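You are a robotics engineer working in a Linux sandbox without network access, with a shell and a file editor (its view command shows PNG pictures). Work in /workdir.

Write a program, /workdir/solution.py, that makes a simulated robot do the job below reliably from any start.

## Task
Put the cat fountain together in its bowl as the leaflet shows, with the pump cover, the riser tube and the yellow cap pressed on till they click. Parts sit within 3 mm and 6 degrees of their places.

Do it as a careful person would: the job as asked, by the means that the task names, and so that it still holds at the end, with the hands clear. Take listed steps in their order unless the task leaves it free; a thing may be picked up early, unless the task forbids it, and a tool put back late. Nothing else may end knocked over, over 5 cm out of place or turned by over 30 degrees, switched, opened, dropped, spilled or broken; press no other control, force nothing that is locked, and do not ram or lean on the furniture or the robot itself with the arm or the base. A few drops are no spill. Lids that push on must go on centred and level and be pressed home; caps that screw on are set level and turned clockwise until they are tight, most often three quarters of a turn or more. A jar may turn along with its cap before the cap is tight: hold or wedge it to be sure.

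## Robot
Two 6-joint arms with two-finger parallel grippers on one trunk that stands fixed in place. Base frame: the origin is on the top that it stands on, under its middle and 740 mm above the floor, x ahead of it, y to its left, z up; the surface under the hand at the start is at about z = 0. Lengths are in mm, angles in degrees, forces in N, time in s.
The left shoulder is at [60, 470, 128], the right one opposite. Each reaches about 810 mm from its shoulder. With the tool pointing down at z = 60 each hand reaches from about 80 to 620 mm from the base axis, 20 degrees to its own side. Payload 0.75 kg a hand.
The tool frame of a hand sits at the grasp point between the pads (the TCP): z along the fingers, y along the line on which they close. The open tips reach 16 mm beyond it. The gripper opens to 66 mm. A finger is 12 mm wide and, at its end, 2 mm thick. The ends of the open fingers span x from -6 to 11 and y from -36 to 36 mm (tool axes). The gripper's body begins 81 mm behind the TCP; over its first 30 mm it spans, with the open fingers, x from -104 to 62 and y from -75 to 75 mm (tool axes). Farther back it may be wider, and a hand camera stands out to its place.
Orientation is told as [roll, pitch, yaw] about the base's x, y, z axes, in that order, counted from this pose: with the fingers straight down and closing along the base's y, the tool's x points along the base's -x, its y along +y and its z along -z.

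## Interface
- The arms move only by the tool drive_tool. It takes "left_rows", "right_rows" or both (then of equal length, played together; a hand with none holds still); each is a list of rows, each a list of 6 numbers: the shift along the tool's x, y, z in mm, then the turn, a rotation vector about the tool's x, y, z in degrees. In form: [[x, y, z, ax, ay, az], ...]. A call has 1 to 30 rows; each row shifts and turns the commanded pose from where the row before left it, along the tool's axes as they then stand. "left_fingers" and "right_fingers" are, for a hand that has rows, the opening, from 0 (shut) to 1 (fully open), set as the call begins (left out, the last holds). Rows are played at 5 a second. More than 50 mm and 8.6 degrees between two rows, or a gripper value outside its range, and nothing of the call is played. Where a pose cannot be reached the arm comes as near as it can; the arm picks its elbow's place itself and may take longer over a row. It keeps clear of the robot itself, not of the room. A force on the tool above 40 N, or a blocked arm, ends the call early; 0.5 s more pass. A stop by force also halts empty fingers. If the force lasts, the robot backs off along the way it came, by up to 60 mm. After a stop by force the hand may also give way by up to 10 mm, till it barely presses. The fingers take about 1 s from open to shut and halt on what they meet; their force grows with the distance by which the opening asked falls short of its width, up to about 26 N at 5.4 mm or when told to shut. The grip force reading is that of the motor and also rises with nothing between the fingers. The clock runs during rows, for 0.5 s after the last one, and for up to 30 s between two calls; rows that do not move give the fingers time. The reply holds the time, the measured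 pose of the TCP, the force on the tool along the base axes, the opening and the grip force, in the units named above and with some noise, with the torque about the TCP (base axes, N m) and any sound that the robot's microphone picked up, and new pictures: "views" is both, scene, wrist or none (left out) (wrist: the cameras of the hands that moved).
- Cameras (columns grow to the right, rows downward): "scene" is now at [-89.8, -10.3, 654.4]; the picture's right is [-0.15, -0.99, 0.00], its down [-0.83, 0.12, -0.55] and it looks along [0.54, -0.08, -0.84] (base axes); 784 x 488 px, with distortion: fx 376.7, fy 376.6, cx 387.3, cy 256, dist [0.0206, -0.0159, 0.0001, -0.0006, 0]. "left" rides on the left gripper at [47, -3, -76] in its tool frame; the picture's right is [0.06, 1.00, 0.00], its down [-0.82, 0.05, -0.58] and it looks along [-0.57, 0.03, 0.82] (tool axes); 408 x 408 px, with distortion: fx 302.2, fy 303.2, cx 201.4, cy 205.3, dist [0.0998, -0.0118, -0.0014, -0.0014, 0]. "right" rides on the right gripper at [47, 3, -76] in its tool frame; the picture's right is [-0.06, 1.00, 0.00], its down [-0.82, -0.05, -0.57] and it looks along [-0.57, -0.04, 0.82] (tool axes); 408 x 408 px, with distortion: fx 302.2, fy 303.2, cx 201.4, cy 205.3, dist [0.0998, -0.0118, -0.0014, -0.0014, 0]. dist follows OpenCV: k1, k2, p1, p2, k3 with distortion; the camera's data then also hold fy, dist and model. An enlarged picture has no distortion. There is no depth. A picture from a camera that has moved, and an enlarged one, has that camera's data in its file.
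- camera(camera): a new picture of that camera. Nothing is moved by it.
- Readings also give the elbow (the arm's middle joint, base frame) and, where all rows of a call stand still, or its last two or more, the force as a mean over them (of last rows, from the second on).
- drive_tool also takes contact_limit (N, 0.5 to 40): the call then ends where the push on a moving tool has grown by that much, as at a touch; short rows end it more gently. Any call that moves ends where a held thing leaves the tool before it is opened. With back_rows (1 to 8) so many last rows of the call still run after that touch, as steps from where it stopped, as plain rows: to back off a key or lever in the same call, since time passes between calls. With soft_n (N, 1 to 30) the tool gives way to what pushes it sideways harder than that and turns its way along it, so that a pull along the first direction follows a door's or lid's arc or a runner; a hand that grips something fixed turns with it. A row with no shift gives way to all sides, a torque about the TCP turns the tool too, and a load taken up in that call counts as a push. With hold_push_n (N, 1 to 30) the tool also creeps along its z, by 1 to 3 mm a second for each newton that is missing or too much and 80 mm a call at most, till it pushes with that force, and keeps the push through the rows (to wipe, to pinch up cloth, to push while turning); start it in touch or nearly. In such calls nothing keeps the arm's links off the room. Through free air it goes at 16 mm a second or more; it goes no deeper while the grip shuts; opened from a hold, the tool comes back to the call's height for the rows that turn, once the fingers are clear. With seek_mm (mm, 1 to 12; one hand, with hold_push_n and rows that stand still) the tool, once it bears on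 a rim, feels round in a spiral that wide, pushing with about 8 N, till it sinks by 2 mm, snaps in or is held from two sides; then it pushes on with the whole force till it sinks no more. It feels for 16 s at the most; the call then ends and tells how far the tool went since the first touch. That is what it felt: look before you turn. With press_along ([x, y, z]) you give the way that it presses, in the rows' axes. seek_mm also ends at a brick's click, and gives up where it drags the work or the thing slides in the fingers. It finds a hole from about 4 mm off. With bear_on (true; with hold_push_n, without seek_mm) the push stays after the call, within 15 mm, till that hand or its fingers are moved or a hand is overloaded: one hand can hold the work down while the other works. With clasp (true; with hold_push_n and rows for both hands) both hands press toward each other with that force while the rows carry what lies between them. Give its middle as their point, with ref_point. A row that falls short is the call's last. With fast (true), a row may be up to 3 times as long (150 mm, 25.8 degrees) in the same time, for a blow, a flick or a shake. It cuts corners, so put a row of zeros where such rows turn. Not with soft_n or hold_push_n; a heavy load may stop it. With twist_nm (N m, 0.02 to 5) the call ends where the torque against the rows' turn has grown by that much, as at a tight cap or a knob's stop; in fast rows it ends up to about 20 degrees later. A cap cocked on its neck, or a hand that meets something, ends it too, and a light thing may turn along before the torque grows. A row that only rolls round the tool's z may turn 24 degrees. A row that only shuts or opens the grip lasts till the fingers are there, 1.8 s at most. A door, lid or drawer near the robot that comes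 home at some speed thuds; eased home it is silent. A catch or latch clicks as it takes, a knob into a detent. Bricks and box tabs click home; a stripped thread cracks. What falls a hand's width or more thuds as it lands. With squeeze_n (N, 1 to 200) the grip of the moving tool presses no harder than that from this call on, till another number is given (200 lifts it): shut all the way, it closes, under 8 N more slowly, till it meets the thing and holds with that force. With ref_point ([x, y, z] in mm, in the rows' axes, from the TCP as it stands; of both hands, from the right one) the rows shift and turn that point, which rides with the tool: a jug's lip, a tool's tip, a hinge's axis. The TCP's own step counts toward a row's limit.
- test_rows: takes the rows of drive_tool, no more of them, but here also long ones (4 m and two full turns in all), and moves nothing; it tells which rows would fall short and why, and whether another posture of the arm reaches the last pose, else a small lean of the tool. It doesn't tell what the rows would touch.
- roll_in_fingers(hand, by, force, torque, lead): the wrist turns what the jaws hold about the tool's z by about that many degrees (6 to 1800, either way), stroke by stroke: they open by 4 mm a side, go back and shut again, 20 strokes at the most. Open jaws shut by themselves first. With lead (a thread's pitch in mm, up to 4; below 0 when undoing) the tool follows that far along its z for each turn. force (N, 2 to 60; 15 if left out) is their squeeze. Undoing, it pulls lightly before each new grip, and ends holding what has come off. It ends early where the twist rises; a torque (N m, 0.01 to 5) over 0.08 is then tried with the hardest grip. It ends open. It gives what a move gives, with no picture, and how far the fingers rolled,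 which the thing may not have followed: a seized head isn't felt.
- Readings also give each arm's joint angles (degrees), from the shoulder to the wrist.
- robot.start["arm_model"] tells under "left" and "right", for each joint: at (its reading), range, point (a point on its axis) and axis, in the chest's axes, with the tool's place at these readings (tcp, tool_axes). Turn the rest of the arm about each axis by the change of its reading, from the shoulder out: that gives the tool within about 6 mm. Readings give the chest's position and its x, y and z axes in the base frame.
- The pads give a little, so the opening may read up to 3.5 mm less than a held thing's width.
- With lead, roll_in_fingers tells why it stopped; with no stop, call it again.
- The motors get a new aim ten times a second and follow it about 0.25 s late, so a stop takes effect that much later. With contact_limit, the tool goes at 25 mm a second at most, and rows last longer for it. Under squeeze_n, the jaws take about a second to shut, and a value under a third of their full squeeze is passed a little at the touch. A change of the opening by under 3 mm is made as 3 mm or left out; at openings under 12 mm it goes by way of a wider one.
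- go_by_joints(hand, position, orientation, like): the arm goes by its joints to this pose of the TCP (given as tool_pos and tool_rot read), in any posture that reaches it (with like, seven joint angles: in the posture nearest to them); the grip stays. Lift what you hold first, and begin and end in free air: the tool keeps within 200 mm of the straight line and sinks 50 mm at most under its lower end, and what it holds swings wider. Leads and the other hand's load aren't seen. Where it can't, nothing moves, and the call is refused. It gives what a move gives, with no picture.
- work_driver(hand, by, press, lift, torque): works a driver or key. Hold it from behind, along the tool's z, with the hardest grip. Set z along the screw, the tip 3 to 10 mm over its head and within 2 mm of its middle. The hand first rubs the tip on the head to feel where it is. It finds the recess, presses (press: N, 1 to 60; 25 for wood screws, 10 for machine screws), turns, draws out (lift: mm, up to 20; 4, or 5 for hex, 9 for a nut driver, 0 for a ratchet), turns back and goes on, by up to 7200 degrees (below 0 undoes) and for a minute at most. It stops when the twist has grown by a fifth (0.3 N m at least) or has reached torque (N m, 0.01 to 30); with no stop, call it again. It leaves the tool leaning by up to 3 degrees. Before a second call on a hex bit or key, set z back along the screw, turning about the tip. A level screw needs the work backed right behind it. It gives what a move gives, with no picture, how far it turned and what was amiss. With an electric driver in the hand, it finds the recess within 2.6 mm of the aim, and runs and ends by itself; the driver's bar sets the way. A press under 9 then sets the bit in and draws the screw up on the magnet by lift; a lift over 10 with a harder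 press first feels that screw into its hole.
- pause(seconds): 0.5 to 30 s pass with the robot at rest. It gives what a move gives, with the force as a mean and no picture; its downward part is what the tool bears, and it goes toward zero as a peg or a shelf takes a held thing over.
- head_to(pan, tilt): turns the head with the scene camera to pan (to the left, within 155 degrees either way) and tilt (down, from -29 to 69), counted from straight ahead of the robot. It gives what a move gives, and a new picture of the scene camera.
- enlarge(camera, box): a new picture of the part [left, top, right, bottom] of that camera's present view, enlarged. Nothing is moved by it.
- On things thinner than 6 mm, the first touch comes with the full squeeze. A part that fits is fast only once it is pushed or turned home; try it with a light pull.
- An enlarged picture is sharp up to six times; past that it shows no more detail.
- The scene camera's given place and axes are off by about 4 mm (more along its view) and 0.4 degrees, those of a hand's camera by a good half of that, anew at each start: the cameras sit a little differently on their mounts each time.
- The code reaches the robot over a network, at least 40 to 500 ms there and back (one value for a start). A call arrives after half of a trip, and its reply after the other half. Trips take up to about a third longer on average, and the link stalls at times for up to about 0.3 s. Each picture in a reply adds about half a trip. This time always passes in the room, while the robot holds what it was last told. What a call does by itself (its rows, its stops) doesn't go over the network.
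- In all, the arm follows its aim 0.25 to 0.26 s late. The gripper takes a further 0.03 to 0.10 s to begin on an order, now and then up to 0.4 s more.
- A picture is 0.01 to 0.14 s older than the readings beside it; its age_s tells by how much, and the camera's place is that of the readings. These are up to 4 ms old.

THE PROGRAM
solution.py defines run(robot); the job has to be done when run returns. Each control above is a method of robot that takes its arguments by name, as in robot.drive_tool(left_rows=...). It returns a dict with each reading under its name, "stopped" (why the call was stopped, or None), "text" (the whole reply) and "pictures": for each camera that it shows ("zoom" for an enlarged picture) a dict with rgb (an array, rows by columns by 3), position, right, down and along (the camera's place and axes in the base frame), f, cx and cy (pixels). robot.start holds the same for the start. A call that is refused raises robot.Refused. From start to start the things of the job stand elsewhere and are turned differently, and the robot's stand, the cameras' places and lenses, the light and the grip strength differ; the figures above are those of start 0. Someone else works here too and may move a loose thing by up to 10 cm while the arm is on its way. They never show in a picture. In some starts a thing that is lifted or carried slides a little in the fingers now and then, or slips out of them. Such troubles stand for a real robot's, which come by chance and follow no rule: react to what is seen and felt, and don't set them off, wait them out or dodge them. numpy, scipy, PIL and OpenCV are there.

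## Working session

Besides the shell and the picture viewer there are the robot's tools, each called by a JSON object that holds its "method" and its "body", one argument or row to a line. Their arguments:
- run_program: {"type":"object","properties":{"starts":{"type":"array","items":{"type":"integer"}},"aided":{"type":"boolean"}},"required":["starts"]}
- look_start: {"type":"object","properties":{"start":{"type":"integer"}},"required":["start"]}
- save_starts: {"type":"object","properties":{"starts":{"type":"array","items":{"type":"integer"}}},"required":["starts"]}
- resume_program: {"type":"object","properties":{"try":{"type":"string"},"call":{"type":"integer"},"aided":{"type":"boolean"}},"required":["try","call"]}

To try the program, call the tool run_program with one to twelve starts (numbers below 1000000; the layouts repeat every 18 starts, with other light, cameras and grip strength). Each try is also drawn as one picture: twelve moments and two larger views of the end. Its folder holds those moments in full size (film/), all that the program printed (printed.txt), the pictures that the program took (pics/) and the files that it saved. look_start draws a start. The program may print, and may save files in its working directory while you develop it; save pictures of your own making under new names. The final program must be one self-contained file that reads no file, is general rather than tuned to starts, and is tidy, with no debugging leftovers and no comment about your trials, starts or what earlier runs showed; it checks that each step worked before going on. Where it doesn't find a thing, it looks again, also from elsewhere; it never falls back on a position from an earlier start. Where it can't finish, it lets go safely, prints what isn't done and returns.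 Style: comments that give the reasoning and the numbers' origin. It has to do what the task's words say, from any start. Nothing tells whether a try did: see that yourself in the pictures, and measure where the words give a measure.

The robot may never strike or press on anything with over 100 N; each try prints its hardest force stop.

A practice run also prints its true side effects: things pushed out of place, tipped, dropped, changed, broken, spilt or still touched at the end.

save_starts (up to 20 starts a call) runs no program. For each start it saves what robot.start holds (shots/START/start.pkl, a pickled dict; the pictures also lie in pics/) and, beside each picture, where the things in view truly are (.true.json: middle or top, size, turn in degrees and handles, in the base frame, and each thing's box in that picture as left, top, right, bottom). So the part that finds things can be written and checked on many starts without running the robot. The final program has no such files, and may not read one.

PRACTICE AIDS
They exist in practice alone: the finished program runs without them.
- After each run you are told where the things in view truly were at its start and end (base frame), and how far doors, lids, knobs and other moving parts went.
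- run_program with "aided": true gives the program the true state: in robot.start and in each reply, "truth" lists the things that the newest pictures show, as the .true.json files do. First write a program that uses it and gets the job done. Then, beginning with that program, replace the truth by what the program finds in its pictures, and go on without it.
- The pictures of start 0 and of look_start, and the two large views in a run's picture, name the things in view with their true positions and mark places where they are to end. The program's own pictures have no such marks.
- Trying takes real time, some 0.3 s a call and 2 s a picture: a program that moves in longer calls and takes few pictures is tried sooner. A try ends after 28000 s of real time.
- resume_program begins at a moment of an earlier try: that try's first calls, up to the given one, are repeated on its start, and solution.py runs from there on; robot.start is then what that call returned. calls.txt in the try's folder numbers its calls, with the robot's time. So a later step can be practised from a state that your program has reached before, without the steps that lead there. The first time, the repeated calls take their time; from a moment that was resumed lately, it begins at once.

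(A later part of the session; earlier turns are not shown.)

{"method": "run_program", "body": {
  "starts": [70,71,72,73]
}}

```text
start 70: the program ran to its end; ended at 1024 s after 548 calls; force stops 0; side effects: none; picture: runs/050_start70/film.png
truly, at the start (base frame, mm): fountain bowl middle [360.0, -100.0, 36.0], turned -90.0 degrees; fountain pump middle [201.0, -100.0, 11.0], turned 65.0 degrees; impeller middle [492.0, -103.0, 11.0], turned 59.0 degrees; foam sleeve middle [98.0, 70.0, 13.0], turned 74.0 degrees; filter carrier middle [404.0, 114.0, 11.0], turned -86.0 degrees; filter cartridge middle [515.0, -556.0, 10.0], turned 96.0 degrees; filter cartridge middle [421.0, 343.0, 10.0], turned -105.0 degrees; drinking dish middle [361.0, -323.0, 11.0], turned -83.0 degrees; fountain flower middle [355.0, -495.0, 9.0], turned -27.0 degrees; pump cover middle [151.0, -229.0, 12.0], turned 139.0 degrees; riser tube middle [264.0, 174.0, 50.0], turned -92.0 degrees; bubbler cap middle [217.0, -20.0, 8.0], turned -111.0 degrees; drying holder middle [263.0, 148.0, 14.0], turned -92.0 degrees; leaflet middle [656.0, -173.0, 133.0], turned -84.0 degrees
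truly, at the end (base frame, mm): fountain bowl middle [360.0, -100.0, 36.0], turned -90.0 degrees; fountain pump middle [360.0, -100.0, 19.0], turned 37.0 degrees; filter cartridge middle [332.0, -71.0, 57.0], turned 46.0 degrees; drinking dish middle [359.0, -100.0, 77.0], turned -74.0 degrees; fountain flower middle [360.0, -100.0, 97.0], turned 46.0 degrees; bubbler cap middle [360.0, -100.0, 116.0], turned 157.0 degrees; drying holder middle [264.0, 147.0, 14.0], turned -93.0 degrees
The fountain is put together.

start 71: the program ran to its end; ended at 984 s after 595 calls; force stops 0; side effects: none; picture: runs/050_start71/film.png
truly, at the start (base frame, mm): fountain bowl middle [365.0, -100.0, 36.0], turned -88.0 degrees; fountain pump middle [330.0, -543.0, 11.0], turned 74.0 degrees; impeller middle [197.0, 36.0, 11.0], turned 101.0 degrees; foam sleeve middle [145.0, 305.0, 13.0], turned -129.0 degrees; filter carrier middle [401.0, 108.0, 11.0], turned -72.0 degrees; filter cartridge middle [588.0, -522.0, 10.0], turned 16.0 degrees; filter cartridge middle [340.0, 333.0, 10.0], turned 107.0 degrees; drinking dish middle [389.0, -322.0, 11.0], turned -82.0 degrees; fountain flower middle [180.0, -145.0, 9.0], turned 38.0 degrees; pump cover middle [105.0, -324.0, 12.0], turned -15.0 degrees; riser tube middle [257.0, 190.0, 50.0], turned -88.0 degrees; bubbler cap middle [83.0, -25.0, 8.0], turned 123.0 degrees; drying holder middle [258.0, 164.0, 14.0], turned -88.0 degrees; leaflet middle [637.0, -108.0, 133.0], turned -89.0 degrees
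truly, at the end (base frame, mm): fountain bowl middle [365.0, -100.0, 36.0], turned -88.0 degrees; fountain pump middle [364.0, -100.0, 19.0], turned 136.0 degrees; filter carrier middle [364.0, -99.0, 55.0], turned 45.0 degrees; filter cartridge middle [337.0, -72.0, 57.0], turned 45.0 degrees; drinking dish middle [364.0, -99.0, 77.0], turned -75.0 degrees; fountain flower middle [364.0, -100.0, 97.0], turned -16.0 degrees; bubbler cap middle [364.0, -100.0, 116.0], turned -170.0 degrees; drying holder middle [258.0, 164.0, 14.0], turned -88.0 degrees
Trouble: the drinking dish is not where it was
The fountain is put together.

start 72: the program ran to its end; ended at 957 s after 607 calls; force stops 0; side effects: none; picture: runs/050_start72/film.png
truly, at the start (base frame, mm): fountain bowl middle [368.0, -74.0, 36.0], turned -87.0 degrees; fountain pump middle [241.0, -288.0, 11.0], turned -16.0 degrees; impeller middle [191.0, -210.0, 11.0], turned 10.0 degrees; foam sleeve middle [184.0, -106.0, 13.0], turned -62.0 degrees; filter carrier middle [437.0, 135.0, 11.0], turned 111.0 degrees; filter cartridge middle [481.0, -553.0, 10.0], turned 11.0 degrees; filter cartridge middle [372.0, 339.0, 10.0], turned -84.0 degrees; drinking dish middle [426.0, -290.0, 11.0], turned -99.0 degrees; fountain flower middle [261.0, -509.0, 9.0], turned -154.0 degrees; pump cover middle [277.0, -393.0, 12.0], turned 56.0 degrees; riser tube middle [271.0, 227.0, 50.0], turned -82.0 degrees; bubbler cap middle [227.0, 34.0, 8.0], turned 86.0 degrees; drying holder middle [275.0, 202.0, 14.0], turned -82.0 degrees; leaflet middle [672.0, -25.0, 133.0], turned -94.0 degrees
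truly, at the end (base frame, mm): fountain bowl middle [368.0, -74.0, 36.0], turned -87.0 degrees; filter carrier middle [368.0, -74.0, 55.0], turned 47.0 degrees; filter cartridge middle [342.0, -48.0, 57.0], turned 46.0 degrees; drinking dish middle [368.0, -74.0, 77.0], turned -74.0 degrees; fountain flower middle [368.0, -74.0, 97.0], turned -73.0 degrees; bubbler cap middle [368.0, -74.0, 116.0], turned 71.0 degrees; drying holder middle [275.0, 202.0, 14.0], turned -82.0 degrees
Trouble: the foam sleeve is not where it was
The fountain is put together.

start 73: the program ran to its end; ended at 1087 s after 585 calls; force stops 0; side effects: none; picture: runs/050_start73/film.png
truly, at the start (base frame, mm): fountain bowl middle [331.0, -12.0, 36.0], turned -88.0 degrees; fountain pump middle [64.0, -137.0, 11.0], turned -38.0 degrees; impeller middle [195.0, 31.0, 11.0], turned -134.0 degrees; foam sleeve middle [2.0, 129.0, 13.0], turned -44.0 degrees; filter carrier middle [365.0, 180.0, 11.0], turned 86.0 degrees; filter cartridge middle [440.0, -404.0, 10.0], turned -58.0 degrees; filter cartridge middle [370.0, 385.0, 10.0], turned -73.0 degrees; drinking dish middle [365.0, -205.0, 11.0], turned -90.0 degrees; fountain flower middle [83.0, -333.0, 9.0], turned 150.0 degrees; pump cover middle [194.0, -211.0, 12.0], turned 69.0 degrees; riser tube middle [220.0, 264.0, 50.0], turned -80.0 degrees; bubbler cap middle [275.0, 443.0, 8.0], turned 27.0 degrees; drying holder middle [224.0, 238.0, 14.0], turned -80.0 degrees; leaflet middle [626.0, -78.0, 133.0], turned -91.0 degrees
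truly, at the end (base frame, mm): fountain bowl middle [405.0, -14.0, 36.0], turned -88.0 degrees; impeller middle [405.0, -14.0, 25.0], turned -131.0 degrees; filter carrier middle [405.0, -14.0, 55.0], turned 106.0 degrees; drinking dish middle [404.0, -14.0, 77.0], turned -74.0 degrees; fountain flower middle [404.0, -14.0, 97.0], turned -44.0 degrees; bubbler cap middle [405.0, -14.0, 116.0], turned 147.0 degrees; drying holder middle [224.0, 238.0, 14.0], turned -81.0 degrees
Trouble: the bowl is not where it was
The fountain is put together.
```

View /workdir/runs/050_start70/film.png

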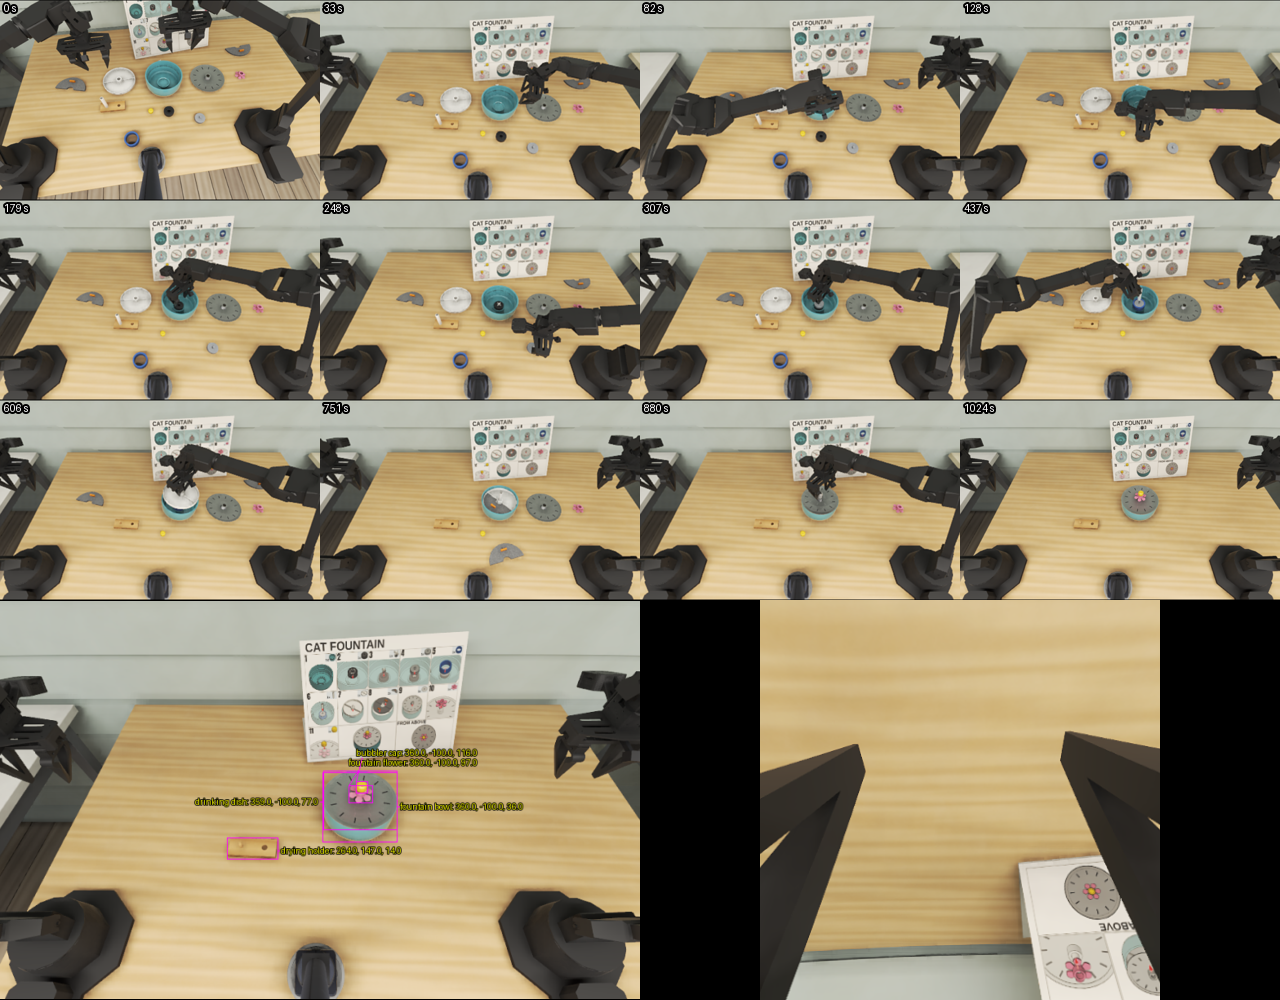

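```bash
cd /workdir/runs/050_start70; ls; ls film; ls pics | head; ls pics | wc -l; head -5 calls.txt; grep -c . calls.txt; df -h /workdir | tail -1
```

```text
calls.txt
film
film.png
pics
printed.txt
solution.py
00_0s.png
01_33s.png
02_82s.png
03_128s.png
04_179s.png
05_248s.png
06_307s.png
07_437s.png
08_606s.png
09_751s.png
10_880s.png
11_1024s.png
000_left.json
000_left.png
000_right.json
000_right.png
000_scene.json
000_scene.png
003_scene.json
003_scene.png
004_scene.json
004_scene.png
302
1 1.9 s go_by_joints
2 3.9 s go_by_joints
3 5.3 s head_to
4 6.8 s head_to
5 7.4 s enlarge
548
/dev/vda        252G  7.2G   74G   9% /
```

{"method": "run_program", "body": {
  "starts": [74,75,76,77]
}}

```text
start 74: the program ran to its end; ended at 901 s after 500 calls; force stops 0; side effects: none; picture: runs/051_start74/film.png
truly, at the start (base frame, mm): fountain bowl middle [236.0, -47.0, 36.0], turned -101.0 degrees; fountain pump middle [84.0, -200.0, 11.0], turned 50.0 degrees; impeller middle [381.0, -60.0, 11.0], turned 6.0 degrees; foam sleeve middle [35.0, 212.0, 13.0], turned -106.0 degrees; filter carrier middle [320.0, 158.0, 11.0], turned 175.0 degrees; filter cartridge middle [320.0, -517.0, 10.0], turned -121.0 degrees; filter cartridge middle [459.0, 356.0, 10.0], turned -48.0 degrees; drinking dish middle [269.0, -252.0, 11.0], turned -90.0 degrees; fountain flower middle [137.0, -306.0, 9.0], turned 175.0 degrees; pump cover middle [25.0, -287.0, 12.0], turned 172.0 degrees; riser tube middle [174.0, 176.0, 50.0], turned -80.0 degrees; bubbler cap middle [162.0, 294.0, 8.0], turned 108.0 degrees; leaflet middle [556.0, -117.0, 133.0], turned -93.0 degrees; drying holder middle [179.0, 150.0, 14.0], turned -80.0 degrees
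truly, at the end (base frame, mm): fountain bowl middle [236.0, -47.0, 36.0], turned -101.0 degrees; filter carrier middle [235.0, -48.0, 55.0], turned 105.0 degrees; drinking dish middle [235.0, -48.0, 77.0], turned -75.0 degrees; fountain flower middle [235.0, -48.0, 97.0], turned -165.0 degrees; bubbler cap middle [236.0, -47.0, 116.0], turned 93.0 degrees; drying holder middle [179.0, 151.0, 14.0], turned -80.0 degrees
The fountain is put together.

start 75: the program ran to its end; ended at 1111 s after 665 calls; force stops 0; side effects: none; picture: runs/051_start75/film.png
truly, at the start (base frame, mm): fountain bowl middle [325.0, -66.0, 36.0], turned 91.0 degrees; fountain pump middle [177.0, -6.0, 11.0], turned 94.0 degrees; impeller middle [109.0, 79.0, 11.0], turned 159.0 degrees; foam sleeve middle [137.0, 201.0, 13.0], turned -179.0 degrees; filter carrier middle [351.0, 135.0, 11.0], turned -84.0 degrees; filter cartridge middle [353.0, -411.0, 10.0], turned 174.0 degrees; filter cartridge middle [381.0, 334.0, 10.0], turned -152.0 degrees; drinking dish middle [365.0, -255.0, 11.0], turned -90.0 degrees; fountain flower middle [42.0, -334.0, 9.0], turned -103.0 degrees; pump cover middle [163.0, -125.0, 12.0], turned 69.0 degrees; riser tube middle [215.0, 188.0, 50.0], turned -91.0 degrees; bubbler cap middle [86.0, -51.0, 8.0], turned 179.0 degrees; leaflet middle [578.0, 58.0, 133.0], turned -90.0 degrees; drying holder middle [214.0, 162.0, 14.0], turned -91.0 degrees
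truly, at the end (base frame, mm): fountain bowl middle [327.0, -66.0, 36.0], turned 90.0 degrees; filter cartridge middle [296.0, -48.0, 57.0], turned 60.0 degrees; drinking dish middle [328.0, -66.0, 77.0], turned -44.0 degrees; fountain flower middle [327.0, -66.0, 97.0], turned -134.0 degrees; bubbler cap middle [327.0, -66.0, 116.0], turned -106.0 degrees; drying holder middle [214.0, 162.0, 14.0], turned -91.0 degrees
Trouble: the fingers missed the pump
The fountain is put together.

start 76: the program ran to its end; ended at 1262 s after 610 calls; force stops 0; side effects: none; picture: runs/051_start76/film.png
truly, at the start (base frame, mm): fountain bowl middle [285.0, -48.0, 36.0], turned -90.0 degrees; fountain pump middle [81.0, -298.0, 11.0], turned -144.0 degrees; impeller middle [71.0, 165.0, 11.0], turned 42.0 degrees; foam sleeve middle [144.0, -178.0, 13.0], turned 16.0 degrees; filter carrier middle [354.0, 179.0, 11.0], turned 69.0 degrees; filter cartridge middle [242.0, -419.0, 10.0], turned -177.0 degrees; filter cartridge middle [320.0, 401.0, 10.0], turned 104.0 degrees; drinking dish middle [289.0, -272.0, 11.0], turned -87.0 degrees; fountain flower middle [387.0, -411.0, 9.0], turned -105.0 degrees; pump cover middle [23.0, -203.0, 12.0], turned -160.0 degrees; riser tube middle [165.0, 296.0, 50.0], turned -92.0 degrees; bubbler cap middle [95.0, 278.0, 8.0], turned -151.0 degrees; drying holder middle [164.0, 270.0, 14.0], turned -92.0 degrees; leaflet middle [578.0, -1.0, 133.0], turned -90.0 degrees
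truly, at the end (base frame, mm): fountain bowl middle [338.0, -37.0, 36.0], turned -90.0 degrees; filter carrier middle [337.0, -37.0, 55.0], turned 60.0 degrees; filter cartridge middle [371.0, -54.0, 57.0], turned -120.0 degrees; drinking dish middle [337.0, -37.0, 77.0], turned -60.0 degrees; fountain flower middle [337.0, -37.0, 97.0], turned -60.0 degrees; bubbler cap middle [337.0, -37.0, 116.0], turned -137.0 degrees; drying holder middle [163.0, 271.0, 14.0], turned -92.0 degrees
Trouble: the right hand's pictures of the bowl do not agree
The fountain is put together.

start 77: the program ran to its end; ended at 1103 s after 568 calls; force stops 0; side effects: none; picture: runs/051_start77/film.png
truly, at the start (base frame, mm): fountain bowl middle [384.0, -104.0, 36.0], turned -87.0 degrees; fountain pump middle [214.0, -172.0, 11.0], turned -177.0 degrees; impeller middle [359.0, 259.0, 11.0], turned 177.0 degrees; foam sleeve middle [236.0, -56.0, 13.0], turned 134.0 degrees; filter carrier middle [392.0, 105.0, 11.0], turned -75.0 degrees; filter cartridge middle [335.0, -533.0, 10.0], turned -55.0 degrees; filter cartridge middle [545.0, 310.0, 10.0], turned -39.0 degrees; drinking dish middle [423.0, -327.0, 11.0], turned -90.0 degrees; fountain flower middle [592.0, -345.0, 9.0], turned 175.0 degrees; pump cover middle [154.0, -291.0, 12.0], turned 120.0 degrees; riser tube middle [238.0, 151.0, 50.0], turned -75.0 degrees; bubbler cap middle [227.0, 381.0, 8.0], turned -142.0 degrees; drying holder middle [245.0, 126.0, 14.0], turned -75.0 degrees; leaflet middle [619.0, -15.0, 133.0], turned -90.0 degrees
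truly, at the end (base frame, mm): fountain bowl middle [384.0, -104.0, 36.0], turned -87.0 degrees; filter cartridge middle [356.0, -76.0, 57.0], turned 45.0 degrees; drinking dish middle [383.0, -104.0, 77.0], turned -73.0 degrees; fountain flower middle [383.0, -104.0, 97.0], turned -133.0 degrees; bubbler cap middle [383.0, -104.0, 116.0], turned 147.0 degrees; drying holder middle [245.0, 126.0, 14.0], turned -76.0 degrees
The fountain is put together.
```

{"method": "run_program", "body": {
  "starts": [78,79,80,81]
}}

```text
start 78: the program ran to its end; ended at 909 s after 602 calls; force stops 0; side effects: none; picture: runs/052_start78/film.png
truly, at the start (base frame, mm): fountain bowl middle [278.0, -58.0, 36.0], turned 6.0 degrees; fountain pump middle [48.0, -225.0, 11.0], turned -147.0 degrees; impeller middle [112.0, 315.0, 11.0], turned 67.0 degrees; foam sleeve middle [67.0, -111.0, 13.0], turned -17.0 degrees; filter carrier middle [269.0, 156.0, 11.0], turned -69.0 degrees; filter cartridge middle [335.0, -407.0, 10.0], turned -175.0 degrees; filter cartridge middle [299.0, 332.0, 10.0], turned 168.0 degrees; drinking dish middle [255.0, -258.0, 11.0], turned -85.0 degrees; fountain flower middle [69.0, -309.0, 9.0], turned -165.0 degrees; pump cover middle [204.0, -412.0, 12.0], turned -10.0 degrees; riser tube middle [50.0, 203.0, 50.0], turned -103.0 degrees; bubbler cap middle [162.0, 381.0, 8.0], turned 61.0 degrees; leaflet middle [522.0, -95.0, 133.0], turned -90.0 degrees; drying holder middle [44.0, 178.0, 14.0], turned -103.0 degrees
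truly, at the end (base frame, mm): fountain bowl middle [278.0, -58.0, 36.0], turned 6.0 degrees; filter cartridge middle [314.0, -49.0, 57.0], turned -76.0 degrees; drinking dish middle [278.0, -58.0, 77.0], turned -46.0 degrees; fountain flower middle [277.0, -57.0, 97.0], turned -166.0 degrees; pump cover middle [277.0, -58.0, 38.0], turned 36.0 degrees; bubbler cap middle [277.0, -57.0, 116.0], turned -164.0 degrees
Trouble: the right arm was stopped: stopped in row 5 (right hand): the held thing left the tool; the commanded pose is now the measured one
The fountain is put together.

start 79: the program ran to its end; ended at 993 s after 572 calls; force stops 0; side effects: none; picture: runs/052_start79/film.png
truly, at the start (base frame, mm): fountain bowl middle [261.0, 6.0, 36.0], turned -87.0 degrees; fountain pump middle [112.0, -69.0, 11.0], turned -154.0 degrees; impeller middle [95.0, 34.0, 11.0], turned -23.0 degrees; foam sleeve middle [22.0, 113.0, 13.0], turned -52.0 degrees; filter carrier middle [286.0, 205.0, 11.0], turned 89.0 degrees; filter cartridge middle [356.0, -426.0, 10.0], turned -68.0 degrees; filter cartridge middle [307.0, 388.0, 10.0], turned -174.0 degrees; drinking dish middle [321.0, -238.0, 11.0], turned -90.0 degrees; fountain flower middle [73.0, -267.0, 9.0], turned 121.0 degrees; pump cover middle [185.0, -381.0, 12.0], turned -79.0 degrees; riser tube middle [159.0, 315.0, 50.0], turned -87.0 degrees; bubbler cap middle [162.0, 189.0, 8.0], turned 34.0 degrees; leaflet middle [535.0, -17.0, 133.0], turned -88.0 degrees; drying holder middle [160.0, 289.0, 14.0], turned -87.0 degrees
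truly, at the end (base frame, mm): fountain bowl middle [261.0, 6.0, 36.0], turned -87.0 degrees; fountain pump middle [261.0, 6.0, 19.0], turned -173.0 degrees; filter carrier middle [261.0, 6.0, 55.0], turned 120.0 degrees; drinking dish middle [261.0, 7.0, 77.0], turned -61.0 degrees; fountain flower middle [261.0, 7.0, 97.0], turned 119.0 degrees; pump cover middle [261.0, 6.0, 38.0], turned -54.0 degrees; bubbler cap middle [261.0, 6.0, 116.0], turned 47.0 degrees; drying holder middle [160.0, 291.0, 14.0], turned -87.0 degrees
Trouble: the filter cartridge is not where it was
The fountain is put together.

start 80: the program ran to its end; ended at 885 s after 575 calls; force stops 0; side effects: none; picture: runs/052_start80/film.png
truly, at the start (base frame, mm): fountain bowl middle [377.0, 8.0, 36.0], turned -94.0 degrees; fountain pump middle [209.0, -82.0, 11.0], turned -168.0 degrees; impeller middle [141.0, 215.0, 11.0], turned 10.0 degrees; foam sleeve middle [99.0, 112.0, 13.0], turned -96.0 degrees; filter carrier middle [409.0, 215.0, 11.0], turned -5.0 degrees; filter cartridge middle [188.0, -214.0, 10.0], turned 7.0 degrees; filter cartridge middle [367.0, 370.0, 10.0], turned 9.0 degrees; drinking dish middle [598.0, -354.0, 11.0], turned 90.0 degrees; fountain flower middle [139.0, -335.0, 9.0], turned -140.0 degrees; pump cover middle [377.0, -359.0, 12.0], turned 105.0 degrees; riser tube middle [269.0, 238.0, 50.0], turned -106.0 degrees; bubbler cap middle [204.0, 472.0, 8.0], turned -130.0 degrees; drying holder middle [262.0, 213.0, 14.0], turned -106.0 degrees; leaflet middle [645.0, -4.0, 133.0], turned -95.0 degrees
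truly, at the end (base frame, mm): fountain bowl middle [377.0, 8.0, 36.0], turned -94.0 degrees; filter carrier middle [376.0, 8.0, 55.0], turned -61.0 degrees; drinking dish middle [377.0, 8.0, 77.0], turned 149.0 degrees; fountain flower middle [377.0, 8.0, 97.0], turned -152.0 degrees; pump cover middle [377.0, 8.0, 38.0], turned 151.0 degrees; bubbler cap middle [377.0, 8.0, 116.0], turned -36.0 degrees; drying holder middle [262.0, 214.0, 14.0], turned -105.0 degrees
Trouble: the right arm was stopped: stopped in row 9 (right hand): the held thing left the tool; the commanded pose is now the measured one
The fountain is put together.

start 81: the program ran to its end; ended at 955 s after 593 calls; force stops 0; side effects: none; picture: runs/052_start81/film.png
truly, at the start (base frame, mm): fountain bowl middle [310.0, -51.0, 36.0], turned -89.0 degrees; fountain pump middle [211.0, -278.0, 11.0], turned 88.0 degrees; impeller middle [151.0, 366.0, 11.0], turned -60.0 degrees; foam sleeve middle [35.0, 107.0, 13.0], turned 74.0 degrees; filter carrier middle [383.0, 136.0, 11.0], turned -89.0 degrees; filter cartridge middle [424.0, -465.0, 10.0], turned -158.0 degrees; filter cartridge middle [406.0, 310.0, 10.0], turned 9.0 degrees; drinking dish middle [347.0, -246.0, 11.0], turned -88.0 degrees; fountain flower middle [448.0, -59.0, 9.0], turned -2.0 degrees; pump cover middle [287.0, -383.0, 12.0], turned 127.0 degrees; riser tube middle [228.0, 221.0, 50.0], turned -116.0 degrees; bubbler cap middle [389.0, 446.0, 8.0], turned 117.0 degrees; drying holder middle [216.0, 198.0, 14.0], turned -116.0 degrees; leaflet middle [609.0, -124.0, 133.0], turned -84.0 degrees
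truly, at the end (base frame, mm): fountain bowl middle [310.0, -50.0, 36.0], turned -89.0 degrees; filter carrier middle [311.0, -50.0, 55.0], turned -119.0 degrees; drinking dish middle [311.0, -50.0, 77.0], turned -58.0 degrees; fountain flower middle [311.0, -50.0, 97.0], turned -118.0 degrees; pump cover middle [310.0, -50.0, 38.0], turned 165.0 degrees; bubbler cap middle [310.0, -50.0, 116.0], turned 11.0 degrees; drying holder middle [217.0, 199.0, 14.0], turned -117.0 degrees
The fountain is put together.
```

{"method": "run_program", "body": {
  "starts": [82,83,84,85]
}}

```text
start 82: the program ran to its end; ended at 801 s after 505 calls; force stops 1, the hardest at 48 N; side effects: none; picture: runs/053_start82/film.png
truly, at the start (base frame, mm): fountain bowl middle [358.0, -64.0, 36.0], turned -93.0 degrees; fountain pump middle [202.0, -133.0, 11.0], turned -144.0 degrees; impeller middle [212.0, 2.0, 11.0], turned 170.0 degrees; foam sleeve middle [103.0, 60.0, 13.0], turned 78.0 degrees; filter carrier middle [403.0, 159.0, 11.0], turned -69.0 degrees; filter cartridge middle [589.0, -437.0, 10.0], turned -13.0 degrees; filter cartridge middle [362.0, 375.0, 10.0], turned -12.0 degrees; drinking dish middle [431.0, -271.0, 11.0], turned -86.0 degrees; fountain flower middle [364.0, -419.0, 9.0], turned -164.0 degrees; pump cover middle [235.0, -416.0, 12.0], turned -92.0 degrees; riser tube middle [256.0, 225.0, 50.0], turned -92.0 degrees; bubbler cap middle [175.0, 403.0, 8.0], turned 117.0 degrees; drying holder middle [255.0, 199.0, 14.0], turned -92.0 degrees; leaflet middle [665.0, 42.0, 133.0], turned -88.0 degrees
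truly, at the end (base frame, mm): fountain bowl middle [347.0, -65.0, 36.0], turned -89.0 degrees; foam sleeve middle [347.0, -65.0, 28.0], turned 46.0 degrees; filter carrier middle [403.0, 159.0, 11.0], turned -69.0 degrees; filter cartridge middle [589.0, -437.0, 10.0], turned -13.0 degrees; filter cartridge middle [362.0, 375.0, 10.0], turned -12.0 degrees; drinking dish middle [431.0, -271.0, 11.0], turned -86.0 degrees; fountain flower middle [364.0, -419.0, 9.0], turned -164.0 degrees; pump cover middle [346.0, -65.0, 38.0], turned -23.0 degrees; riser tube middle [304.0, -92.0, 15.0], turned -149.0 degrees; bubbler cap middle [175.0, 403.0, 8.0], turned 117.0 degrees; drying holder middle [253.0, 198.0, 14.0], turned -91.0 degrees
Trouble: the riser tube is not to be seen in its place
Trouble: the right arm was stopped: stopped in row 1 (right hand): the force on the tool passed its limit at 48 N (the readings are from after the stop); the commanded pose is now the measured one
Trouble: the fingers missed the riser tube
Trouble: the fingers missed the riser tube
Trouble: the fingers missed the riser tube
Trouble: the fingers missed the riser tube
Trouble: the riser tube is overturned and cannot be stood up
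Not fitted: riser tube, filter carrier, filter cartridge, filter cartridge, drinking dish, flower, yellow cap

start 83: the program ran to its end; ended at 1084 s after 612 calls; force stops 0; side effects: none; picture: runs/053_start83/film.png
truly, at the start (base frame, mm): fountain bowl middle [306.0, -116.0, 36.0], turned 94.0 degrees; fountain pump middle [190.0, -371.0, 11.0], turned 17.0 degrees; impeller middle [173.0, -92.0, 11.0], turned 50.0 degrees; foam sleeve middle [412.0, 256.0, 13.0], turned 168.0 degrees; filter carrier middle [407.0, 93.0, 11.0], turned -93.0 degrees; filter cartridge middle [435.0, -605.0, 10.0], turned 137.0 degrees; filter cartridge middle [594.0, 288.0, 10.0], turned 65.0 degrees; drinking dish middle [415.0, -305.0, 11.0], turned -90.0 degrees; fountain flower middle [274.0, -304.0, 9.0], turned -55.0 degrees; pump cover middle [319.0, -449.0, 12.0], turned 123.0 degrees; riser tube middle [164.0, 95.0, 50.0], turned -110.0 degrees; bubbler cap middle [246.0, 207.0, 8.0], turned 94.0 degrees; drying holder middle [155.0, 70.0, 14.0], turned -110.0 degrees; leaflet middle [649.0, -183.0, 133.0], turned -81.0 degrees
truly, at the end (base frame, mm): fountain bowl middle [306.0, -116.0, 36.0], turned 94.0 degrees; impeller middle [306.0, -117.0, 25.0], turned 62.0 degrees; filter cartridge middle [342.0, -134.0, 57.0], turned -119.0 degrees; drinking dish middle [307.0, -116.0, 77.0], turned -59.0 degrees; fountain flower middle [307.0, -117.0, 97.0], turned -59.0 degrees; pump cover middle [306.0, -117.0, 38.0], turned -175.0 degrees; bubbler cap middle [306.0, -117.0, 116.0], turned 49.0 degrees
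Trouble: the impeller is not where it was
The fountain is put together.

start 84: the program ran to its end; ended at 1187 s after 630 calls; force stops 0; side effects: none; picture: runs/053_start84/film.png
truly, at the start (base frame, mm): fountain bowl middle [317.0, -102.0, 36.0], turned -95.0 degrees; fountain pump middle [135.0, -214.0, 11.0], turned -88.0 degrees; impeller middle [264.0, 29.0, 11.0], turned 131.0 degrees; foam sleeve middle [18.0, 231.0, 13.0], turned -132.0 degrees; filter carrier middle [430.0, 88.0, 11.0], turned -90.0 degrees; filter cartridge middle [452.0, -561.0, 10.0], turned -75.0 degrees; filter cartridge middle [332.0, 292.0, 10.0], turned -96.0 degrees; drinking dish middle [397.0, -333.0, 11.0], turned 3.0 degrees; fountain flower middle [206.0, -366.0, 9.0], turned -65.0 degrees; pump cover middle [279.0, -551.0, 12.0], turned 47.0 degrees; riser tube middle [127.0, 173.0, 50.0], turned -63.0 degrees; bubbler cap middle [282.0, 405.0, 8.0], turned 102.0 degrees; drying holder middle [139.0, 150.0, 14.0], turned -63.0 degrees; leaflet middle [660.0, -206.0, 133.0], turned -84.0 degrees
truly, at the end (base frame, mm): fountain bowl middle [317.0, -102.0, 36.0], turned -95.0 degrees; filter carrier middle [318.0, -103.0, 55.0], turned -120.0 degrees; filter cartridge middle [284.0, -85.0, 57.0], turned 60.0 degrees; drinking dish middle [317.0, -102.0, 77.0], turned 31.0 degrees; fountain flower middle [317.0, -103.0, 97.0], turned -59.0 degrees; pump cover middle [317.0, -103.0, 38.0], turned 124.0 degrees; bubbler cap middle [317.0, -103.0, 116.0], turned 11.0 degrees; drying holder middle [139.0, 149.0, 14.0], turned -63.0 degrees
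Trouble: the right arm was stopped: stopped in row 8 (right hand): the held thing left the tool; the commanded pose is now the measured one
The fountain is put together.

start 85: the program ran to its end; ended at 889 s after 494 calls; force stops 0; side effects: none; picture: runs/053_start85/film.png
truly, at the start (base frame, mm): fountain bowl middle [329.0, -148.0, 36.0], turned -95.0 degrees; fountain pump middle [427.0, -596.0, 11.0], turned 115.0 degrees; impeller middle [90.0, 212.0, 11.0], turned 124.0 degrees; foam sleeve middle [168.0, -126.0, 13.0], turned 44.0 degrees; filter carrier middle [349.0, 58.0, 11.0], turned -77.0 degrees; filter cartridge middle [236.0, -580.0, 10.0], turned 44.0 degrees; filter cartridge middle [318.0, 237.0, 10.0], turned -3.0 degrees; drinking dish middle [396.0, -382.0, 11.0], turned 8.0 degrees; fountain flower middle [176.0, -251.0, 9.0], turned -170.0 degrees; pump cover middle [90.0, -257.0, 12.0], turned 133.0 degrees; riser tube middle [147.0, 140.0, 50.0], turned -58.0 degrees; bubbler cap middle [461.0, 261.0, 8.0], turned 28.0 degrees; leaflet middle [610.0, -223.0, 133.0], turned -89.0 degrees
truly, at the end (base frame, mm): fountain bowl middle [329.0, -148.0, 36.0], turned -95.0 degrees; impeller middle [329.0, -149.0, 25.0], turned 44.0 degrees; foam sleeve middle [328.0, -150.0, 28.0], turned 15.0 degrees; filter carrier middle [349.0, 58.0, 11.0], turned -77.0 degrees; filter cartridge middle [236.0, -580.0, 10.0], turned 44.0 degrees; filter cartridge middle [318.0, 237.0, 10.0], turned -3.0 degrees; drinking dish middle [396.0, -382.0, 11.0], turned 8.0 degrees; fountain flower middle [176.0, -251.0, 9.0], turned -170.0 degrees; pump cover middle [328.0, -149.0, 38.0], turned 104.0 degrees; riser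 tube middle [147.0, 140.0, 50.0], turned -58.0 degrees; bubbler cap middle [461.0, 261.0, 8.0], turned 28.0 degrees; leaflet middle [610.0, -223.0, 133.0], turned -89.0 degrees; drying holder middle [161.0, 118.0, 14.0], turned -58.0 degrees
Trouble: the fingers missed the impeller
Trouble: the riser tube is not where it was
Trouble: the riser tube is not where it was
Trouble: the riser tube is not where it was
Trouble: the riser tube is not where it was
Trouble: the riser tube is not where it was
Trouble: the riser tube is not where it was
Trouble: the riser tube is not where it was
Not fitted: riser tube, filter carrier, filter cartridge, filter cartridge, drinking dish, flower, yellow cap
```

```bash
cd /workdir/dev; cat f.py; cat res.py; cat mk.sh; cat e20.py; cat n.sh; ls /workdir/runs/053_start85/pics | grep png | tail -70 | tr '\n' ' '
```

```text
import sys,glob,cv2,numpy as np,re
# f.py RUN_start call call ...: fit overlays of those calls
ims=[]
for arg in sys.argv[1:]:
    r,calls=arg.split(':'); d='/workdir/runs/'+r; T=[]
    for f in sorted(glob.glob(d+'/fits*.jpg'),key=lambda f:int(f.split('fits')[-1][:-4])):
        im=cv2.imread(f); T+=[im[a:a+300,b:b+300] for a in range(0,im.shape[0],300) for b in range(0,im.shape[1],300)]
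    N=[int(l.split()[0]) for l in open(d+'/notes.txt') if re.search(r' \d\.\d\d/\d+ ',l)]
    ims+=[T[k] for c in calls.split(',') for k,n in enumerate(N) if n==int(c)]
k=min(4,len(ims)); ims+=[ims[0]*0]*(-len(ims)%k)
cv2.imwrite('/workdir/pics/a.png',np.vstack([np.hstack(ims[r:r+k]) for r in range(0,len(ims),k)]))
# res.py RUN call entry.py : builds solution.py for resume_program from that call
import sys,pickle,base64,subprocess,numpy as np
from util import *
run,n=sys.argv[1],int(sys.argv[2]); d='/workdir/runs/'+run
log=pickle.load(open(d+'/log.pkl','rb')); V,cal=pickle.load(open(d+'/views.pkl','rb'))
st=log[0][2]; replies=[r for _,_,r in log[1:n+1] if 'left_tool_pos' in r and any(h in r['pictures'] for h in ('left','right'))]
built=[v[-1] for v in V if v[0]<=n][-1]
blob=base64.b64encode(pickle.dumps((st,replies,cal,built))).decode()
open('/tmp/res.py','w').write('''import base64
def resumed(robot):
    st,replies,cal,built=pickle.loads(base64.b64decode("%s"))
    now=robot.start; st=dict(st)
    for k,p in st['pictures'].items(): p['rgb']=np.zeros((488,784,3) if k=='scene' else (408,408,3))
    robot.start=st; job=Job(robot)
    for r in replies:
        for a in job.rig.arms: a.take(r)
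    job.rig.call('pause',seconds=0.5)
    for a,(o,m) in zip(job.rig.arms,cal): a.offsets=o; a.mount_error=m; a.calibrated=True; a.jump(a.pose)
    BY={p.name:p for p in NAMES.values()}
    job.built=[Thing(BY[a],Pose(p,R)) for a,p,R in built]
    return job
'''%blob)
subprocess.run(['./mk.sh','/tmp/res.py',*sys.argv[3:]])
#!/bin/bash
cd /workdir/dev; cat m[0-9]_*.py log.py dbg.py "$@" > ../solution.py; python3 -m py_compile ../solution.py
_run=run
def run(robot):
    robot=ROBOT[0]=Log(robot)
    try: _run(robot)
    finally: robot.save(); dump()
#!/bin/bash
grep -v -E 'confirm|leaflet' /workdir/runs/$1/notes.txt | awk -v a=$2 -v b=$3 '$1>=a && $1<=b' | cut -c1-150
391_zoom.png 395_zoom.png 398_zoom.png 399_zoom.png 403_zoom.png 406_zoom.png 413_zoom.png 414_zoom.png 415_scene.png 416_scene.png 417_zoom.png 418_zoom.png 419_zoom.png 420_zoom.png 421_zoom.png 422_zoom.png 423_zoom.png 427_zoom.png 430_zoom.png 431_zoom.png 435_zoom.png 438_zoom.png 445_zoom.png 446_zoom.png 447_scene.png 448_scene.png 449_zoom.png 450_zoom.png 451_zoom.png 452_zoom.png 453_zoom.png 454_zoom.png 455_zoom.png 459_zoom.png 462_zoom.png 463_zoom.png 467_zoom.png 470_zoom.png 477_zoom.png 478_zoom.png 479_scene.png 480_scene.png 481_zoom.png 482_zoom.png 483_zoom.png 484_zoom.png 485_zoom.png 486_zoom.png 487_zoom.png 491_zoom.png 494_zoom.png 495_zoom.png 499_zoom.png 502_zoom.png 509_zoom.png 510_zoom.png 511_scene.png 512_scene.png 513_zoom.png 514_zoom.png 515_zoom.png 516_zoom.png 517_zoom.png 518_zoom.png 519_zoom.png 523_zoom.png 526_zoom.png 527_zoom.png 531_zoom.png 534_zoom.png 
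```

View /workdir/runs/053_start85/film.png

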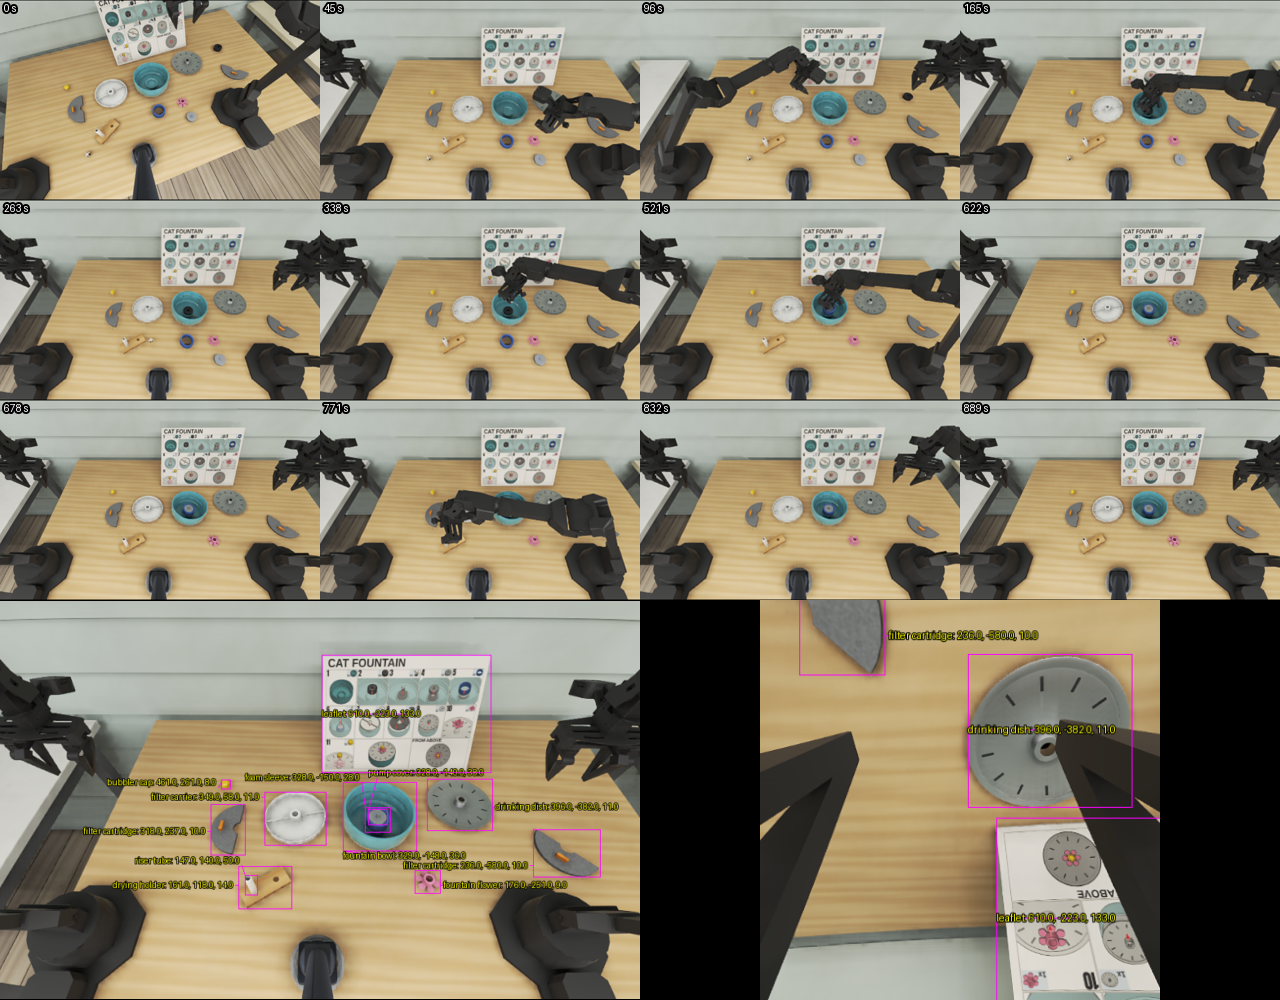

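View /workdir/runs/053_start82/film.png

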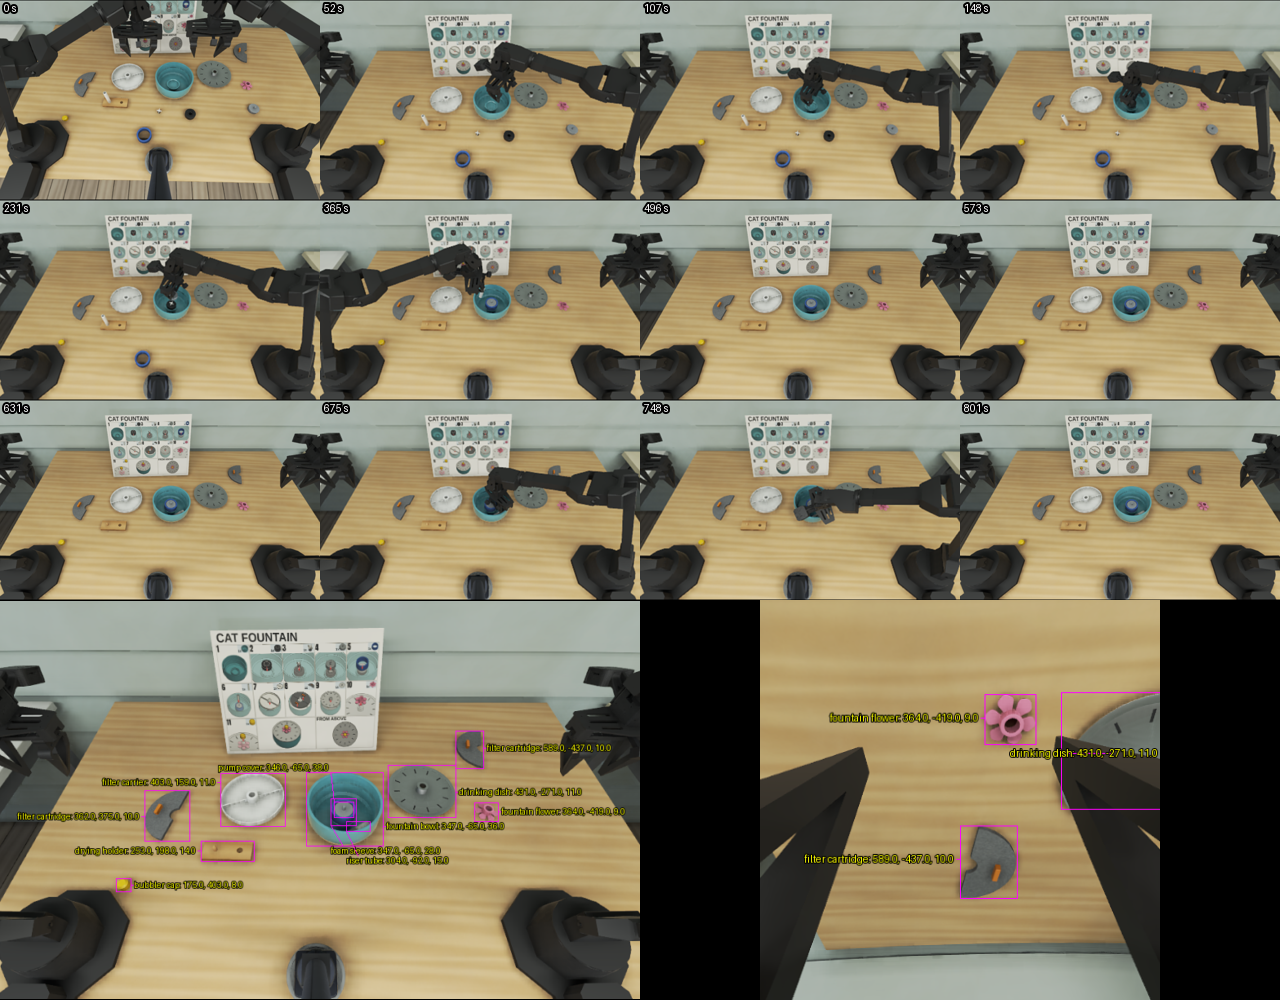

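```bash
cd /workdir/dev; cat > /tmp/m.py <<'EOF'
import sys,cv2,glob,numpy as np
# m.py RUN size n n n
r=sys.argv[1]; s=int(sys.argv[2]); ims=[]
for n in sys.argv[3:]:
    for f in sorted(glob.glob(f'/workdir/runs/{r}/pics/{int(n):03d}_*.png')):
        im=cv2.imread(f); h,w=im.shape[:2]; k=s/max(h,w); im=cv2.resize(im,None,fx=k,fy=k,interpolation=cv2.INTER_AREA)
        c=np.zeros((s,s,3),np.uint8); c[:im.shape[0],:im.shape[1]]=im[:s,:s]; cv2.putText(c,str(n),(3,14),0,.5,(0,0,255),1); ims.append(c)
k=min(len(ims),1300//s); ims+=[ims[0]*0]*(-len(ims)%k)
cv2.imwrite('/workdir/pics/a.png',np.vstack([np.hstack(ims[r:r+k]) for r in range(0,len(ims),k)]))
EOF
cp /tmp/m.py mm.py; python3 mm.py 053_start85 400 527 531 534; cp ../pics/a.png ../pics/b.png; awk '$2>330 && $2<500' ../runs/053_start82/calls.txt | awk '{printf "%s:%s:%s ", $1,int($2),substr($4,1,3)}'; echo; ls ../runs/053_start82/pics | grep png | awk -F_ '$1>230 && $1<360 {printf "%s ",$1}'
```

```text
215:331:dri 216:334:dri 217:335:go_ 218:335:enl 219:335:enl 220:342:dri 221:345:dri 222:345:go_ 223:345:enl 224:348:dri 225:348:enl 226:350:dri 227:352:dri 228:354:dri 229:356:dri 230:356:enl 231:358:dri 232:364:dri 233:367:dri 234:367:go_ 235:368:enl 236:369:dri 237:370:go_ 238:370:enl 239:372:dri 240:373:dri 241:374:dri 242:376:dri 243:378:dri 244:379:dri 245:380:go_ 246:380:enl 247:382:dri 248:384:dri 249:386:dri 250:388:dri 251:388:go_ 252:388:enl 253:391:dri 254:392:dri 255:394:dri 256:396:dri 257:397:go_ 258:397:enl 259:399:dri 260:400:dri 261:401:dri 262:401:dri 263:402:dri 264:403:dri 265:404:dri 266:405:dri 267:407:dri 268:409:dri 269:410:dri 270:412:dri 271:415:dri 272:415:enl 273:422:dri 274:425:dri 275:425:enl 276:425:enl 277:427:hea 278:429:hea 279:429:enl 280:429:enl 281:432:enl 282:433:enl 283:434:enl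 284:435:enl 285:436:hea 286:441:dri 287:442:go_ 288:442:enl 289:442:cam 290:442:enl 291:445:enl 292:445:enl 293:456:dri 294:457:dri 295:458:go_ 296:458:enl 297:460:dri 298:460:enl 299:463:dri 300:464:dri 301:465:dri 302:466:dri 303:467:dri 304:468:dri 305:469:dri 306:470:dri 307:471:dri 308:472:dri 309:473:dri 310:474:dri 311:475:dri 312:476:dri 313:478:dri 314:479:dri 315:480:go_ 316:481:dri 317:483:dri 318:486:dri 319:487:dri 320:493:dri 321:493:enl 322:494:enl 323:495:hea 324:497:hea 325:498:enl 326:498:enl 
245 246 252 253 258 260 265 271 274 282 289 295 310 313 314 315 316 317 318 319 320 321 322 323 326 327 328 329 330 334 337 
```

View /workdir/pics/b.png

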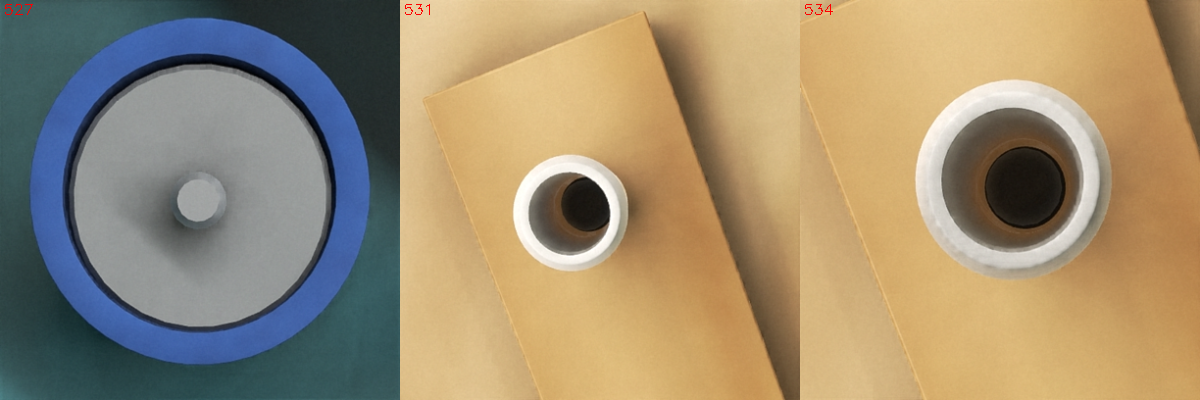

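```bash
cd /workdir/dev; python3 mm.py 053_start82 320 252 253 258 260 265 271 274 282 289 295 310 314
```

```text
(no output)
```

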